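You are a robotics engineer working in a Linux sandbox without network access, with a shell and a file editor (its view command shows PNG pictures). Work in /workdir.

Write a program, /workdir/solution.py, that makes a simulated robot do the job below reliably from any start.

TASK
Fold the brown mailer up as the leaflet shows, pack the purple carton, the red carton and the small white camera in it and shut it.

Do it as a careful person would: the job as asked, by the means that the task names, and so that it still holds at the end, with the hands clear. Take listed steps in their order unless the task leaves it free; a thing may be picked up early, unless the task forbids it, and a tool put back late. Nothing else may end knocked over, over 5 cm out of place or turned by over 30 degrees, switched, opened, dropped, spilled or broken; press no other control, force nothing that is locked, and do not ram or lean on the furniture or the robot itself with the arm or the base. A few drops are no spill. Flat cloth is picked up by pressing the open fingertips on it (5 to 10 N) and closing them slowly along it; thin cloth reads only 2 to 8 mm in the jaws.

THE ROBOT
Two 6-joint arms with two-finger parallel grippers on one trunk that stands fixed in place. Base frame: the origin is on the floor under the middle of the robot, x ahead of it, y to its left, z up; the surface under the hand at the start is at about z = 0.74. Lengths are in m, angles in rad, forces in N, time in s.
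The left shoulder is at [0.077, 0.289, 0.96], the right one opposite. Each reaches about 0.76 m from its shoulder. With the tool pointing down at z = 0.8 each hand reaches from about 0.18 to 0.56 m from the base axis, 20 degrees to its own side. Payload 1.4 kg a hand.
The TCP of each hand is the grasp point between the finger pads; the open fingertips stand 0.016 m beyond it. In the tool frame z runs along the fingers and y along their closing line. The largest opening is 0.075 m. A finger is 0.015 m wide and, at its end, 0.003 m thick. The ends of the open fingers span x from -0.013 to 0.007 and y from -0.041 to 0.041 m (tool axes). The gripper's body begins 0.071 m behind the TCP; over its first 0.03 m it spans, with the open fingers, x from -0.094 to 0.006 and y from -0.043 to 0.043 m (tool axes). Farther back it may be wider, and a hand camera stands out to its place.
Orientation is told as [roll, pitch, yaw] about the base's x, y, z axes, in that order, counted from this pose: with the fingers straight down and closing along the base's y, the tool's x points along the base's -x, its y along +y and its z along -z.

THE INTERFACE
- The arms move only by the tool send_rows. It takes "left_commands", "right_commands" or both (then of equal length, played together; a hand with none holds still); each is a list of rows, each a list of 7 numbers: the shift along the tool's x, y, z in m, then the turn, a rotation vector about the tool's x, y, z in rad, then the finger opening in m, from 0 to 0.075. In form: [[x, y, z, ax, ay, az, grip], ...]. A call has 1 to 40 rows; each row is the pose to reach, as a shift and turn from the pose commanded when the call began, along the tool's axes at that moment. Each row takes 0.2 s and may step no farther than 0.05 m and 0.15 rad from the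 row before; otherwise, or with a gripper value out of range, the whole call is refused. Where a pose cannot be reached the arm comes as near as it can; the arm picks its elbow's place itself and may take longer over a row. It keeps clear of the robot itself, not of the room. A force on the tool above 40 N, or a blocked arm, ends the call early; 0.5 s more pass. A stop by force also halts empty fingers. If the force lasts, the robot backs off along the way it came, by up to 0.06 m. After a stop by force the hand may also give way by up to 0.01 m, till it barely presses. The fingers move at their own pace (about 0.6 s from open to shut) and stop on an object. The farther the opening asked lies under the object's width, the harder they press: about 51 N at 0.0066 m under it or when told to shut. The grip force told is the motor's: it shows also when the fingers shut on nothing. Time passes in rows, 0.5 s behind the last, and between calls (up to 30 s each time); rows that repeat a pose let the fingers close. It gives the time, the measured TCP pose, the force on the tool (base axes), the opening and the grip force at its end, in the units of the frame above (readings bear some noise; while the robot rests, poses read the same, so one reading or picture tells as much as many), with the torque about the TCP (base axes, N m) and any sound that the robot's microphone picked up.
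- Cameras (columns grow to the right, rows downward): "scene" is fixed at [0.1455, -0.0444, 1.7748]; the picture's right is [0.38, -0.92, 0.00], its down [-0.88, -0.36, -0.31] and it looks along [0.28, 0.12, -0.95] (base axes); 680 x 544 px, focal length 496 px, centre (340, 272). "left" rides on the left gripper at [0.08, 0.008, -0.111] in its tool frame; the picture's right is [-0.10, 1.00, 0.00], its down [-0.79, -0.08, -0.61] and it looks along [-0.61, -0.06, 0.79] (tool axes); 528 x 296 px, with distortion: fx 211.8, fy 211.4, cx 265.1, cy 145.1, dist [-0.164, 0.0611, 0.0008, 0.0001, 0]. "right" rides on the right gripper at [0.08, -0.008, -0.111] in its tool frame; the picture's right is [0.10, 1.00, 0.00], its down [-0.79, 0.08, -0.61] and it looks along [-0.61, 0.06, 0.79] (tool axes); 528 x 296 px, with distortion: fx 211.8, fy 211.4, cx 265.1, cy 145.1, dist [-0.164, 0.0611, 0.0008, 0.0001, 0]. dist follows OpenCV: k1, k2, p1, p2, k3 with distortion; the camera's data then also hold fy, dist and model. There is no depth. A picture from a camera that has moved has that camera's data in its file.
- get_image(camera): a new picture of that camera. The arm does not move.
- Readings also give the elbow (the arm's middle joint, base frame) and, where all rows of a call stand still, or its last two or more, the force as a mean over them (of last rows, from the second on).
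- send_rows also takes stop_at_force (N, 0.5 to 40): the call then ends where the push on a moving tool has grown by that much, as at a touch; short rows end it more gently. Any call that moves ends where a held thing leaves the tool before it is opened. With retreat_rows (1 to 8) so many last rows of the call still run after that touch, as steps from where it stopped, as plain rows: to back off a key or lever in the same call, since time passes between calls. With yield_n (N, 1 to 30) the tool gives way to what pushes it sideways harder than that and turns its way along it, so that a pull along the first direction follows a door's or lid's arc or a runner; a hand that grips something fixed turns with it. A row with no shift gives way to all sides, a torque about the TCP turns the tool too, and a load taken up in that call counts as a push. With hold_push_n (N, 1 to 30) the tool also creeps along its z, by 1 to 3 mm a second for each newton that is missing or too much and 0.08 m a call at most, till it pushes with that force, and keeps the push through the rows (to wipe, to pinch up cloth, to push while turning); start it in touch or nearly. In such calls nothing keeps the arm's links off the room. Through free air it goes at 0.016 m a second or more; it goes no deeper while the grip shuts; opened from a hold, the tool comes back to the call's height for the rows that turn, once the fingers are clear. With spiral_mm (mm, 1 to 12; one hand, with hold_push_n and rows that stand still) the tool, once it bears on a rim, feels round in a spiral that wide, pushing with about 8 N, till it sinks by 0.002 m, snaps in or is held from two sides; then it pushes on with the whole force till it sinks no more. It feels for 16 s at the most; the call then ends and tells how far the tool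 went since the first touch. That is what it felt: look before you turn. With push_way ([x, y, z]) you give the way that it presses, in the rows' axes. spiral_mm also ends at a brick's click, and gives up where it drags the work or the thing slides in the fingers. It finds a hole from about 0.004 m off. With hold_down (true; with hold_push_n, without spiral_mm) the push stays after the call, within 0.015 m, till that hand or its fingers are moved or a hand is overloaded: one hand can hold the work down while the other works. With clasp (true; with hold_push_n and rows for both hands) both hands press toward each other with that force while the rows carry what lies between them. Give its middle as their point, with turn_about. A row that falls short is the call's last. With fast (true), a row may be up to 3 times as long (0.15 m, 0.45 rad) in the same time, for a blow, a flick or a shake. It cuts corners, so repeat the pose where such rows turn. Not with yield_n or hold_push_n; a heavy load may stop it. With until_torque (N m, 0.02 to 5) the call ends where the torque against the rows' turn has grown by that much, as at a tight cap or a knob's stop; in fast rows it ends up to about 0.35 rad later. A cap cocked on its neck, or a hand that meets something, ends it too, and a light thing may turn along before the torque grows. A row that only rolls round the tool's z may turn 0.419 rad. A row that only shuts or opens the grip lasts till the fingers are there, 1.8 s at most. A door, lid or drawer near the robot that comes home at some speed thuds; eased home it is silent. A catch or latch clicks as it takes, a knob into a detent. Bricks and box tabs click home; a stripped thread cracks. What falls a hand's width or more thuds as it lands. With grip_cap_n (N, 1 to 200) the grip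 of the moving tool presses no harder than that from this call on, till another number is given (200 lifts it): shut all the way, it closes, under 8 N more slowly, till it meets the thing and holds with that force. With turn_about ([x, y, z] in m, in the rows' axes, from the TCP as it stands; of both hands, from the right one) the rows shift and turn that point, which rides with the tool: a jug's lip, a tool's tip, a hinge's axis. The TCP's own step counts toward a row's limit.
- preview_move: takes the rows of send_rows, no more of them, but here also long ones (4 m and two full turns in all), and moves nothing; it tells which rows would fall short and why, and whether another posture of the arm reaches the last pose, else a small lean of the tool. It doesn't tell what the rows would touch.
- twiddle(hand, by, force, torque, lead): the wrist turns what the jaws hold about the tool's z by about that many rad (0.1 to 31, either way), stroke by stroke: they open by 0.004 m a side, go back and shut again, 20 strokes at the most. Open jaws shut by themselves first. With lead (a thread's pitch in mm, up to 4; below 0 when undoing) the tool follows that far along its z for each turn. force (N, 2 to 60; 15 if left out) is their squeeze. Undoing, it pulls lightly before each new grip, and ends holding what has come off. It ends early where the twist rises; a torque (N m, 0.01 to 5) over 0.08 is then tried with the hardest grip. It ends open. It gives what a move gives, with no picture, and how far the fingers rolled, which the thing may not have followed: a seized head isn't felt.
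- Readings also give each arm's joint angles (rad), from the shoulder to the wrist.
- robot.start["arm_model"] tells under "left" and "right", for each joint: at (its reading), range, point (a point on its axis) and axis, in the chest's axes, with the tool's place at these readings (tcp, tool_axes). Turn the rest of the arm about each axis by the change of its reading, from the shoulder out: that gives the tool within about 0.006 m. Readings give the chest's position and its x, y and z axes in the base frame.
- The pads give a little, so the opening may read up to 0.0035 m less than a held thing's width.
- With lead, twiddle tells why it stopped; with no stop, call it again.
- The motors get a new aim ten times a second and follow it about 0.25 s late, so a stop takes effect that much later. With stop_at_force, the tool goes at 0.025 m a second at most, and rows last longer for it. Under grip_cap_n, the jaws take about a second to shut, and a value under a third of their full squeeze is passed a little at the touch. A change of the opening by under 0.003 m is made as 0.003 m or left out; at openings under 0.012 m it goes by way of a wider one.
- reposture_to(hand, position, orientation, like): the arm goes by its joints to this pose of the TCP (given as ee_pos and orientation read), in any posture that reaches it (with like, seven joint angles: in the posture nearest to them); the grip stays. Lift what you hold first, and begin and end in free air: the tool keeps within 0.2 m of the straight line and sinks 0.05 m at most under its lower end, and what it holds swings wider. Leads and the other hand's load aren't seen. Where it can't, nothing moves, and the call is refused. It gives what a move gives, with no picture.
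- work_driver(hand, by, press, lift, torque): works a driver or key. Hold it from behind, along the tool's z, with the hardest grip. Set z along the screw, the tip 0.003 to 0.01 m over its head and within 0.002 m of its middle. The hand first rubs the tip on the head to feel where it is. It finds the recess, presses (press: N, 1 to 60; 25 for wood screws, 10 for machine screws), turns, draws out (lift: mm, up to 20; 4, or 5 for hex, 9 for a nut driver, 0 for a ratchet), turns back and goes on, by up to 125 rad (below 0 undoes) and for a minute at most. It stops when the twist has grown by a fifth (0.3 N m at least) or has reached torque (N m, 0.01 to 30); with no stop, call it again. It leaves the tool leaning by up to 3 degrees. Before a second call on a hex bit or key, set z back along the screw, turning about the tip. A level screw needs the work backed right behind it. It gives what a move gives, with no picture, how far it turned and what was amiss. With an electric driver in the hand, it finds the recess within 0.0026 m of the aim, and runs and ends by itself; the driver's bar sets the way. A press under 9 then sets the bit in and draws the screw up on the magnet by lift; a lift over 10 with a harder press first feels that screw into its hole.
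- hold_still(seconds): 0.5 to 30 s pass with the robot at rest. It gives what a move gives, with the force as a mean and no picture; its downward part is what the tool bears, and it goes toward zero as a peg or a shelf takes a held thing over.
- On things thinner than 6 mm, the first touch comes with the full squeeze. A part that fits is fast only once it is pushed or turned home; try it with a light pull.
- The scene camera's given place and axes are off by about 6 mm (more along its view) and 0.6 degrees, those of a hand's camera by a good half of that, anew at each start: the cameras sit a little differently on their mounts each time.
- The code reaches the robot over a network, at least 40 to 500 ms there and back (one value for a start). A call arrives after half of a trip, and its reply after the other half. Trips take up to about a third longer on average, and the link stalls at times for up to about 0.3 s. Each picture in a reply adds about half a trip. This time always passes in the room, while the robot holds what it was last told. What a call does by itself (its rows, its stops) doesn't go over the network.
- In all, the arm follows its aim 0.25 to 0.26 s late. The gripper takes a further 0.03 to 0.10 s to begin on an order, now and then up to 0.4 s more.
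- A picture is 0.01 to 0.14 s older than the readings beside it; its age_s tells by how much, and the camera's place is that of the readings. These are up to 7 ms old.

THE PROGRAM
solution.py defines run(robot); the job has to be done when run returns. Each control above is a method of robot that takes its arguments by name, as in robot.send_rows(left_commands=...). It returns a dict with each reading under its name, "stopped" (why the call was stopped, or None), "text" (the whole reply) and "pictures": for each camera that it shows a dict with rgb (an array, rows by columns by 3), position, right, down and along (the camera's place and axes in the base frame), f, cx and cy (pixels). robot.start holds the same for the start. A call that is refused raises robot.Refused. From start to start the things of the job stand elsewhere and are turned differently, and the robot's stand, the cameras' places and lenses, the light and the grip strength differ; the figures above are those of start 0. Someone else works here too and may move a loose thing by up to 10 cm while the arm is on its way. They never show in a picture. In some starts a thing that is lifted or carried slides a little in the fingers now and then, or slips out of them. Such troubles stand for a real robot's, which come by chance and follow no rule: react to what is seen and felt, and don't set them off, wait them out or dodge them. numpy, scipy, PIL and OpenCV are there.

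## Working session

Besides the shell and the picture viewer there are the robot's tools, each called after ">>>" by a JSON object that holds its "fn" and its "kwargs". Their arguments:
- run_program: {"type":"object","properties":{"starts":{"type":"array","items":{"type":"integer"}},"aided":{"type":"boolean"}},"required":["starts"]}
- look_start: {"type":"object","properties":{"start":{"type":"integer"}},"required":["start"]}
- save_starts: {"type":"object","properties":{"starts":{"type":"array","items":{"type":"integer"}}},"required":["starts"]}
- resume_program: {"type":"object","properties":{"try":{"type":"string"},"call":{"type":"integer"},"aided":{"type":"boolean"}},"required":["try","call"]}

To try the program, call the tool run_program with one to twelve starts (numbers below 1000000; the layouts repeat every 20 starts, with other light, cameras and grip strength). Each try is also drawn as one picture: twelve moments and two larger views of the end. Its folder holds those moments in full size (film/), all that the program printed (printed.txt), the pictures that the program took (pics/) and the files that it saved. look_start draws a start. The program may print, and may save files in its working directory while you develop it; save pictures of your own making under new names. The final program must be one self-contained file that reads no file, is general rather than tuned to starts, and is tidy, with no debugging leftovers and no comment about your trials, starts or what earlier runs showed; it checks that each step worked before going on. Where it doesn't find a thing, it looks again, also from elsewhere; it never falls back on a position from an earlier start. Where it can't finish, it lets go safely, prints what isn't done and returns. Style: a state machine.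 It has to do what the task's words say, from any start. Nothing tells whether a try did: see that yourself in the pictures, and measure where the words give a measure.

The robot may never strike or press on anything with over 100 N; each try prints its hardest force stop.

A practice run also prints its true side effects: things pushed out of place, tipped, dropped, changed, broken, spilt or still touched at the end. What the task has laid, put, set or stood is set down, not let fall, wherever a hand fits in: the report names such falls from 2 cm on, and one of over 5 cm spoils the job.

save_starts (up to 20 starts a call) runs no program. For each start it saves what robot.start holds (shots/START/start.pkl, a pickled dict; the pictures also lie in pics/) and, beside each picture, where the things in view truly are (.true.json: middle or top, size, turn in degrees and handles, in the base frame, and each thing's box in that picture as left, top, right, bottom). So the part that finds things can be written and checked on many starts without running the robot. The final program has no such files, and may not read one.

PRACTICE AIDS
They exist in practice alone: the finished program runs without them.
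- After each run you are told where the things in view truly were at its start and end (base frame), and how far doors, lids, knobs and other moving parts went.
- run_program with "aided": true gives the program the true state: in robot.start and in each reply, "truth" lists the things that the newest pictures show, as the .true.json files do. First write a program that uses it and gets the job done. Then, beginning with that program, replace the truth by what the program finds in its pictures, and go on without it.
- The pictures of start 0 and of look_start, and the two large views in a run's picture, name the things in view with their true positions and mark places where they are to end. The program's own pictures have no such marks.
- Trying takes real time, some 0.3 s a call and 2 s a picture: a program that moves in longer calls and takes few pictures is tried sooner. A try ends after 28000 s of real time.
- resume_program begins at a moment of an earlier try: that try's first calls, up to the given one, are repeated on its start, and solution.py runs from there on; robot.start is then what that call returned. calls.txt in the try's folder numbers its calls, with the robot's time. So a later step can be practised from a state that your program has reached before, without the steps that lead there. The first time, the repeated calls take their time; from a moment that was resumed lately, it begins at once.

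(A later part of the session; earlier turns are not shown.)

>>> {"fn": "resume_program", "kwargs": {"try": "032_start11", "call": 35, "aided": true}}

```text
start 11: the program ran to its end; ended at 58 s after 15 calls; force stops 0; side effects: mailer is still touched; picture: runs/034_start11/film.png
truly, at the start (base frame, m): brown mailer middle [0.369, 0.002, 0.741], turned -92.0 degrees; purple carton middle [0.495, -0.225, 0.748], turned -86.0 degrees; brown mailer inside top [0.373, 0.002, 0.743], turned -92.0 degrees; red carton middle [0.634, -0.232, 0.748], turned -119.0 degrees; small white camera middle [0.483, 0.225, 0.754], turned -85.0 degrees; brown mailer right wall top middle [0.363, -0.176, 0.741], turned to 0.0 degrees (shut 90.0, open 0.0); brown mailer right inner wall middle [0.362, -0.214, 0.741], turned to 0.0 degrees (shut 90.0, open 0.0); brown mailer left front ear middle [0.277, 0.133, 0.741], turned to -0.0 degrees (shut 90.0, open 0.0); brown mailer right outer wall middle [0.364, -0.137, 0.741], turned to 0.0 degrees (shut 90.0, open 0.0); brown mailer left outer wall middle [0.373, 0.141, 0.741], turned to 0.0 degrees (shut 90.0, open 0.0); brown mailer left wall top middle [0.375, 0.18, 0.741], turned to 0.0 degrees (shut 90.0, open 0.0); brown mailer left inner wall middle [0.376, 0.218, 0.741], turned to 0.0 degrees (shut 90.0, open 0.0); brown mailer right front ear middle [0.269, -0.122, 0.741], turned to -0.0 degrees (shut 90.0, open 0.0); brown mailer right back ear middle [0.46, -0.129, 0.741], turned to 0.0 degrees (shut 90.0, open 0.0); brown mailer front wall middle [0.272, 0.005, 0.741], turned to 0.0 degrees (shut 90.0, open 0.0); travel bottle middle [0.495, -0.32, 0.782], turned -115.0 degrees
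truly, at the end (base frame, m): brown mailer middle [0.384, 0.002, 0.741], turned -91.0 degrees; purple carton middle [0.495, -0.225, 0.748], turned -86.0 degrees; brown mailer inside top [0.388, 0.002, 0.743], turned -91.0 degrees; red carton middle [0.634, -0.232, 0.748], turned -119.0 degrees; small white camera middle [0.483, 0.225, 0.754], turned -85.0 degrees; brown mailer front wall middle [0.288, 0.004, 0.744], turned to 4.7 degrees (shut 90.0, open 0.0); brown mailer left front ear middle [0.292, 0.132, 0.744], turned to 0.0 degrees (shut 90.0, open 0.0); brown mailer back wall middle [0.481, -0.001, 0.741], turned to 0.0 degrees (shut 90.0, open 0.0); brown mailer right outer wall middle [0.381, -0.137, 0.741], turned to 0.0 degrees (shut 90.0, open 0.0); brown mailer right front ear middle [0.286, -0.124, 0.744], turned to 0.0 degrees (shut 90.0, open 0.0); brown mailer right back ear middle [0.477, -0.128, 0.742], turned to 0.0 degrees (shut 90.0, open 0.0); brown mailer left outer wall middle [0.388, 0.141, 0.742], turned to 0.0 degrees (shut 90.0, open 0.0); brown mailer right wall top middle [0.38, -0.176, 0.742], turned to 0.0 degrees (shut 90.0, open 0.0); brown mailer left wall top middle [0.389, 0.179, 0.742], turned to -0.0 degrees (shut 90.0, open 0.0); brown mailer left back ear middle [0.483, 0.127, 0.742], turned to 0.0 degrees (shut 90.0, open 0.0); brown mailer right inner wall middle [0.379, -0.214, 0.742], turned to -0.0 degrees (shut 90.0, open 0.0)
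truly, parts that move: brown mailer right wall top turns from 90 (shut) to 0 (open) degrees: 0 at the start, 0 to 0 on the way, 0 at the end; brown mailer right inner wall turns from 90 (shut) to 0 (open) degrees: 0 at the start, 0 to 0 on the way, -0 at the end; brown mailer left front ear turns from 90 (shut) to 0 (open) degrees: -0 at the start, -0 to -0 on the way, 0 at the end; brown mailer right outer wall turns from 90 (shut) to 0 (open) degrees: 0 at the start, 0 to 0 on the way, 0 at the end; brown mailer left outer wall turns from 90 (shut) to 0 (open) degrees: 0 at the start, 0 to 0 on the way, 0 at the end; brown mailer left wall top turns from 90 (shut) to 0 (open) degrees: 0 at the start, 0 to 0 on the way, -0 at the end; brown mailer left inner wall turns from 90 (shut) to 0 (open) degrees: 0 at the start, 0 to 0 on the way, -0 at the end; brown mailer right front ear turns from 90 (shut) to 0 (open) degrees: -0 at the start, -0 to -0 on the way, 0 at the end
```

```bash
cd /workdir; cut -c1-130 $(ls -d runs/* | tail -1)/out.txt
```

```text
-- front
table 3.4 touch 0.7 [-143.8   55.     4. ] [-69.1  54.5   4.1]
-3 [-136.6   55.2    4.6] [-71.5  55.1   3.9] 0.0651 [-3.2 -2.  22.2] front=2 box [0.384, 0.002, 0.7
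-10 [-135.2   55.2    8.7] [-70.3  55.    4.4] 0.0651 [-2.8 -1.3 21.1] front=5 box [0.384, 0.002, 0.7
-18 [-133.1   55.    16.1] [-69.   54.6   4.8] 0.0651 [-3.1 -0.5 20.7] front=11 box [0.384, 0.002, 0.
-26 [-128.4   54.5   25.5] [-66.3  54.    6. ] 0.0651 [-2.9 -0.3 19.9] front=19 box [0.384, 0.002, 0.
    rocked err [-1.1 -1.   1.3] x0.0 w51.9 front=2 box [0.384, 0.002, 0.741] -91.0 t0
FAILED
```

```bash
cd /workdir && ls && ls src dev runs && wc -l src/*.py dev/*.py
```

```text
__pycache__
dev
pics
runs
shots
solution.py
src
start0
tmp
dev:
dbg.py
e1.py
e10.py
e11.py
e12.py
e13.py
e14.py
e15.py
e16.py
e17.py
e18.py
e19.py
e2.py
e20.py
e21.py
e22.py
e3.py
e4.py
e5.py
e6.py
e7.py
e8.py
e9.py
fitflat.py
layouts.py
lib0.py
lib1.py
mailer.py
mk.sh
mont.py
q.sh
r1.py
r2.py
r3.py
r4.py
rep.py
st.py
vis.py

runs:
002_start7
003_start16
003_start8
003_start9
004_start7
005_start7
006_start7
007_start11
008_start11
008_start16
008_start7
009_start11
010_start11
011_start11
012_start11
013_start11
014_start11
015_start11
016_start11
017_start11
018_start11
019_start11
020_start11
021_start11
022_start11
023_start11
024_start11
025_start11
026_start11
027_start11
028_start11
029_start11
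030_start11
031_start11
032_start11
033_start11
034_start11

src:
a_base.py
b_arms.py
c_model.py
d_calib.py
e_cell.py
f_steps.py
   111 src/a_base.py
   138 src/b_arms.py
    57 src/c_model.py
   195 src/d_calib.py
    81 src/e_cell.py
   263 src/f_steps.py
    86 dev/dbg.py
    17 dev/e1.py
    33 dev/e10.py
    38 dev/e11.py
    17 dev/e12.py
     6 dev/e13.py
    10 dev/e14.py
    10 dev/e15.py
    22 dev/e16.py
    11 dev/e17.py
     7 dev/e18.py
    14 dev/e19.py
    13 dev/e2.py
    10 dev/e20.py
    11 dev/e21.py
    47 dev/e22.py
    37 dev/e3.py
    43 dev/e4.py
    22 dev/e5.py
    32 dev/e6.py
     6 dev/e7.py
    24 dev/e8.py
    27 dev/e9.py
    78 dev/fitflat.py
    16 dev/layouts.py
    28 dev/lib0.py
   118 dev/lib1.py
    33 dev/mailer.py
    28 dev/mont.py
    11 dev/r1.py
     3 dev/r2.py
     9 dev/r3.py
     8 dev/r4.py
   189 dev/rep.py
    47 dev/st.py
    18 dev/vis.py
  1974 total
```

```bash
cd /workdir && cat src/a_base.py src/b_arms.py src/c_model.py
```

```text
from typing import NamedTuple, Sequence

import cv2
import numpy as np
from scipy.ndimage import map_coordinates
from scipy.optimize import least_squares
from scipy.spatial.transform import Rotation

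DEG = np.pi / 180
MM = 0.001
TABLE = 0.74
SIDES = {"left": 1, "right": -1}
DOWN = np.diag([-1.0, 1.0, -1.0])       # tool axes with the fingers straight down
JOINTS = [0, 1, 3, 4, 5, 6]             # the readings list a dummy joint at index 2


class Trouble(Exception):
    """A step did not work out."""


# ---------------------------------------------------------------- geometry

def rot(vector):
    return cv2.Rodrigues(np.asarray(vector, float))[0]


def rotvec(matrix):
    return Rotation.from_matrix(matrix).as_rotvec()


def rot_z(angle):
    return rot([0, 0, angle])


def unit(vector):
    vector = np.asarray(vector, float)
    return vector / np.linalg.norm(vector)


def pose(position=(0, 0, 0), axes=np.eye(3)):
    matrix = np.eye(4)
    matrix[:3, :3], matrix[:3, 3] = axes, position
    return matrix


def nudge(six):
    """The pose made of a shift and a rotation vector."""
    return pose(six[:3], rot(six[3:]))


def gap(a, b):
    """Shift and turn from pose a to pose b, in a's axes."""
    return np.r_[a[:3, :3].T @ (b[:3, 3] - a[:3, 3]), rotvec(a[:3, :3].T @ b[:3, :3])]


def inverse(a):
    return pose(-a[:3, :3].T @ a[:3, 3], a[:3, :3].T)


def carry(a, points):
    return np.asarray(points, float) @ a[:3, :3].T + a[:3, 3]


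def read_pose(reply, side):
    axes = Rotation.from_euler("xyz", reply[side + "_orientation"]).as_matrix() @ DOWN
    return pose(reply[side + "_ee_pos"], axes)


class Chain:
    """Kinematics of one arm."""

    def __init__(self, model, chest):
        self.at = np.array(model["at"])[JOINTS]
        self.range = np.array(model["range"])[JOINTS]
        self.points = np.array(model["point"])[JOINTS] + chest
        self.axes = np.array([unit(model["axis"][j]) for j in JOINTS])
        u, _, v = np.linalg.svd(np.array(model["tool_axes"]).T)
        self.tool = pose(np.array(model["tcp"]) + chest, u @ v)

    def links(self, q):
        frame, frames = np.eye(4), []
        for point, axis, angle in zip(self.points, self.axes, q - self.at):
            turn = rot(axis * angle)
            frame = frame @ pose(point - turn @ point, turn)
            frames.append(frame)
        return np.array(frames)

    def forward(self, q):
        return self.links(q)[-1] @ self.tool

    def jacobian(self, q):
        frames = self.links(q)
        tool = frames[-1] @ self.tool
        axes = np.einsum("nij,nj->ni", frames[:, :3, :3], self.axes)
        points = np.einsum("nij,nj->ni", frames[:, :3, :3], self.points) + frames[:, :3, 3]
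        return tool, np.vstack([np.cross(axes, tool[:3, 3] - points).T, axes.T])

    def solve(self, target, q):
        """Joint angles for a tool pose, found from q on; None if there are none."""
        q = np.array(q, float)
        for _ in range(60):
            tool, jac = self.jacobian(q)
            error = np.r_[target[:3, 3] - tool[:3, 3], tool[:3, :3] @ gap(tool, target)[3:]]
            if np.linalg.norm(error) < 1e-4:
                return q
            step = np.linalg.solve(jac.T @ jac + 1e-5 * np.eye(6), jac.T @ error)
            q += step * min(1, 0.4 / np.abs(step).max())
        return None

    def margin(self, q):
        return np.minimum(q - self.range[:, 0], self.range[:, 1] - q).min()


# ---------------------------------------------------------------- arms

FRICTION = np.array([0.005, 0.014, 0.010, 0.008, 0.008, 0.009])     # a motor trails its command by this
PLAY = np.array([0.0026, 0.0005, 0.0007, 0.0019, 0.0024, 0.0017])   # and the joint its motor by this
STIFFNESS = np.array([80, 80, 80, 10, 10, 10]) / 1.1                # of the joints, in N m per rad


class Hand:
    """One arm, with what is known of the errors in its readings and of its friction."""

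    def __init__(self, side, start):
        self.side, self.sign = side, SIDES[side]
        self.chain = Chain(start["arm_model"][side], np.array([0, 0, 0.96]))
        self.offset = np.zeros(6)       # true joint angles less their readings
        self.mount = np.zeros(6)        # error of the camera's given place
        self.heading = np.zeros(6)      # the way each joint last moved
        self.grip = 0.075
        self.push = np.zeros(6)         # the force and torque that the tool is told to exert
        self.read(start)
        self.command, self.aim = self.told, self.joints

    def read(self, reply):
        self.told = read_pose(reply, self.side)
        self.joints = np.array(reply[self.side + "_joint angles"])[JOINTS]
        self.force = np.array(reply[self.side + "_ft_force"])
        self.width = reply[self.side + "_grip_width"]

    def restart(self):
        """The command is now where the hand stands."""
        self.command, self.aim, self.heading, self.push = self.told, self.joints, np.zeros(6), np.zeros(6)

    def bend(self, joints, heading):
        """What play, and the hand's weight on the wrist, add to the motors' angles."""
        frames = self.chain.links(joints)
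        weight_at = 0.55 * carry(frames[4], self.chain.points[5]) + 0.45 * carry(frames[5] @ self.chain.tool, [-0.03, 0, -0.1])
        lever = weight_at - carry(frames[3], self.chain.points[3])
        torque = np.cross(lever, [0, 0, -15.0]) @ frames[3, :3, :3] @ self.chain.axes[3]
        return np.array([0, 0, 0, 0.011 * torque, 0, 0]) - PLAY * heading

    def true(self, joints, heading):
        return self.chain.forward(joints + self.bend(joints, heading) + self.offset)

    @property
    def pose(self):
        return self.true(self.joints, self.heading)

    @property
    def goal(self):
        return self.true(self.aim, self.heading)

    def plan(self, targets):
        """Joint aims and commands for way points; a command leads its aim by the friction and the push."""
        heading, steps = self.heading, []
        before = self.aim + self.bend(self.aim, heading) + self.offset
        for target, opening, push in targets:
            q = self.chain.solve(target, before)
            if q is None or self.chain.margin(q - self.offset) < 0.04:
                raise Trouble(f"the {self.side} hand cannot reach {target[:3, 3].round(3)}")
            heading = np.clip(heading + (q - before) / 0.002, -1, 1)
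            aim, before = q - self.offset - self.bend(q, heading), q
            torque = self.chain.jacobian(q)[1].T @ push
            steps.append((aim, heading, self.chain.forward(aim + FRICTION * heading + torque / STIFFNESS), opening, push))
        return steps


class Arms:
    """Moves the hands along true poses in the base frame."""

    def __init__(self, robot):
        self.robot = robot
        self.hands = {side: Hand(side, robot.start) for side in SIDES}
        self.reply = robot.start

    def take(self, reply):
        self.reply = reply
        for hand in self.hands.values():
            hand.read(reply)
        return reply

    def anchor(self, hand):
        """Make the commanded pose a known one. The hand must be in free air."""
        here = hand.told
        angles = Rotation.from_matrix(here[:3, :3] @ DOWN).as_euler("xyz")
        self.take(self.robot.reposture_to(hand=hand.side, position=here[:3, 3].tolist(), orientation=angles.tolist()))
        hand.restart()
        hand.command = here

    def move(self, paths, speed=0.2, rest=0, **options):
        """paths: hand -> list of (pose, opening, push). Returns why the move was stopped, or None."""
        legs = max(len(path) for path in paths.values())
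        last = {hand: (hand.goal, hand.grip, hand.push) for hand in paths}
        rows = {hand: [] for hand in paths}
        for leg in range(legs):
            ends = {hand: path[min(leg, len(path) - 1)] for hand, path in paths.items()}
            spans = {hand: gap(last[hand][0], ends[hand][0]) for hand in paths}
            count = max(max(np.linalg.norm(span[:3]) / (0.2 * speed), np.linalg.norm(span[3:]) / min(0.13, 1.5 * speed))
                        for span in spans.values())
            count = max(count, *(np.linalg.norm(ends[hand][2] - last[hand][2]) / 4 for hand in paths))
            count = max(1, int(np.ceil(count - 0.02)))
            for hand, span in spans.items():
                start, opening, push = last[hand]
                rows[hand] += [(start @ nudge(span * f), opening + f * (ends[hand][1] - opening), push + f * (ends[hand][2] - push))
                               for f in np.arange(1, count + 1) / count]
            last = ends
        plans = self.within_limits({hand: hand.plan(path) for hand, path in rows.items()})
        plans = {hand: plan + plan[-1:] * rest for hand, plan in plans.items()}
        for first in range(0, len(next(iter(plans.values()))), 40):
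            commands = {}
            for hand, plan in plans.items():
                part = plan[first:first + 40]
                commands[hand.side + "_commands"] = [[*gap(hand.command, step[2]).tolist(), float(np.clip(step[3], 0, 0.075))]
                                                     for step in part]
                hand.aim, hand.heading, hand.command, hand.grip, hand.push = part[-1]
            reply = self.take(self.robot.send_rows(**commands, **options))
            stopped = reply["stopped"] or next((f"{key}: {reply[key]}" for key in reply if "out of reach" in key), None)
            if stopped:
                for hand in plans:
                    hand.restart()
                return stopped
        return None

    def look(self, camera):
        return View(self.robot.get_image(camera=camera)["pictures"][camera], self.hands.get(camera))

    @staticmethod
    def within_limits(plans):
        """Split the rows that step farther than a row may."""
        result = {hand: [] for hand in plans}
        before = {hand: hand.command for hand in plans}
        for steps in zip(*plans.values()):
            spans = [gap(before[hand], step[2]) for hand, step in zip(plans, steps)]
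            count = 1 + int(max(max(np.linalg.norm(s[:3]) / 0.049, np.linalg.norm(s[3:]) / 0.148) for s in spans))
            for hand, (aim, heading, command, *others), span in zip(plans, steps, spans):
                result[hand] += [(aim, heading, before[hand] @ nudge(span * (i + 1) / count), *others) for i in range(count)]
                before[hand] = command
        return result


# ---------------------------------------------------------------- the mailer

CARD = 2.6      # thickness; the mailer's measures are in mm


def corner(centre, radius, first, last):
    return [(centre[0] + radius * np.cos(a), centre[1] + radius * np.sin(a)) for a in np.radians(np.linspace(first, last, 5))]


def cut_panels():
    """The flat blank: u runs towards the lid, v to the left.

    Each panel has its parent, a point and the axis of its crease, and an outline that starts with the crease.
    """
    panels = {
        "base": (None, (0, 0), (0, 0), [(-61.5, -103.5), (61.5, -103.5), (61.5, 103.5), (-61.5, 103.5)]),
        "front": ("base", (-61.5, 0), (0, 1),
                  [(-61.5, -99.7), (-61.5, 99.7), (-132, 99.7), *corner((-132, 0), 10, 90, -90), (-132, -99.7)]),
        "back": ("base", (61.5, 0), (0, -1), [(61.5, 99.7), (61.5, -99.7), (132.5, -99.7), (132.5, 99.7)]),
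        "lid": ("back", (132.5, 0), (0, -1), [(132.5, 92), (132.5, -92), (252, -92), (252, 92)]),
        "tuck": ("lid", (252, 0), (0, -1),
                 [(252, 88), (252, -88), *corner((297, -68), 20, -90, 0), *corner((297, 68), 20, 0, 90)]),
    }
    for side, sign in SIDES.items():
        for name, parent, crease, outline in [
            ("front ear", "front", 99.7, [(-130.5, 99.7), (-64.5, 99.7), (-64.5, 156), (-116, 156), (-130.5, 130)]),
            ("back ear", "back", 99.7, [(64.5, 99.7), (130.5, 99.7), (130.5, 130), (116, 156), (64.5, 156)]),
            ("outer", "base", 103.5, [(-61.5, 103.5), (61.5, 103.5), (61.5, 174.5), (-61.5, 174.5)]),
            ("top", side + " outer", 174.5, [(-58, 174.5), (58, 174.5), (58, 181.5), (-58, 181.5)]),
            ("inner", side + " top", 181.5, [(-58, 181.5), (58, 181.5), (56, 250), (-56, 250)]),
            ("wing", "lid", 92, [(134, 92), (245, 92), (225, 153), (187, 153), (168, 143), (152, 128), (140, 111)]),
        ]:
            outline = [(u, sign * v) for u, v in outline]
            if sign < 0:
                outline = outline[1::-1] + outline[:1:-1]
            panels[f"{side} {name}"] = (parent, (0, sign * crease), (sign, 0), outline)
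    return {name: (parent, np.array([*point, CARD / 2]) * MM, np.array([*axis, 0.0]), np.array(outline) * MM)
            for name, (parent, point, axis, outline) in panels.items()}


PANELS = cut_panels()


def panel_frames(base, angles):
    """For each panel, the pose that takes it from its place in the flat blank to the base frame."""
    frames = {"base": base}
    for name, (parent, point, axis, _) in PANELS.items():
        if parent:
            turn = rot(axis * angles.get(name, 0.0) * DEG)
            frames[name] = frames[parent] @ pose(point - turn @ point, turn)
    return frames


def on_table(x, y, yaw):
    return pose([x, y, TABLE], rot_z(yaw))
```

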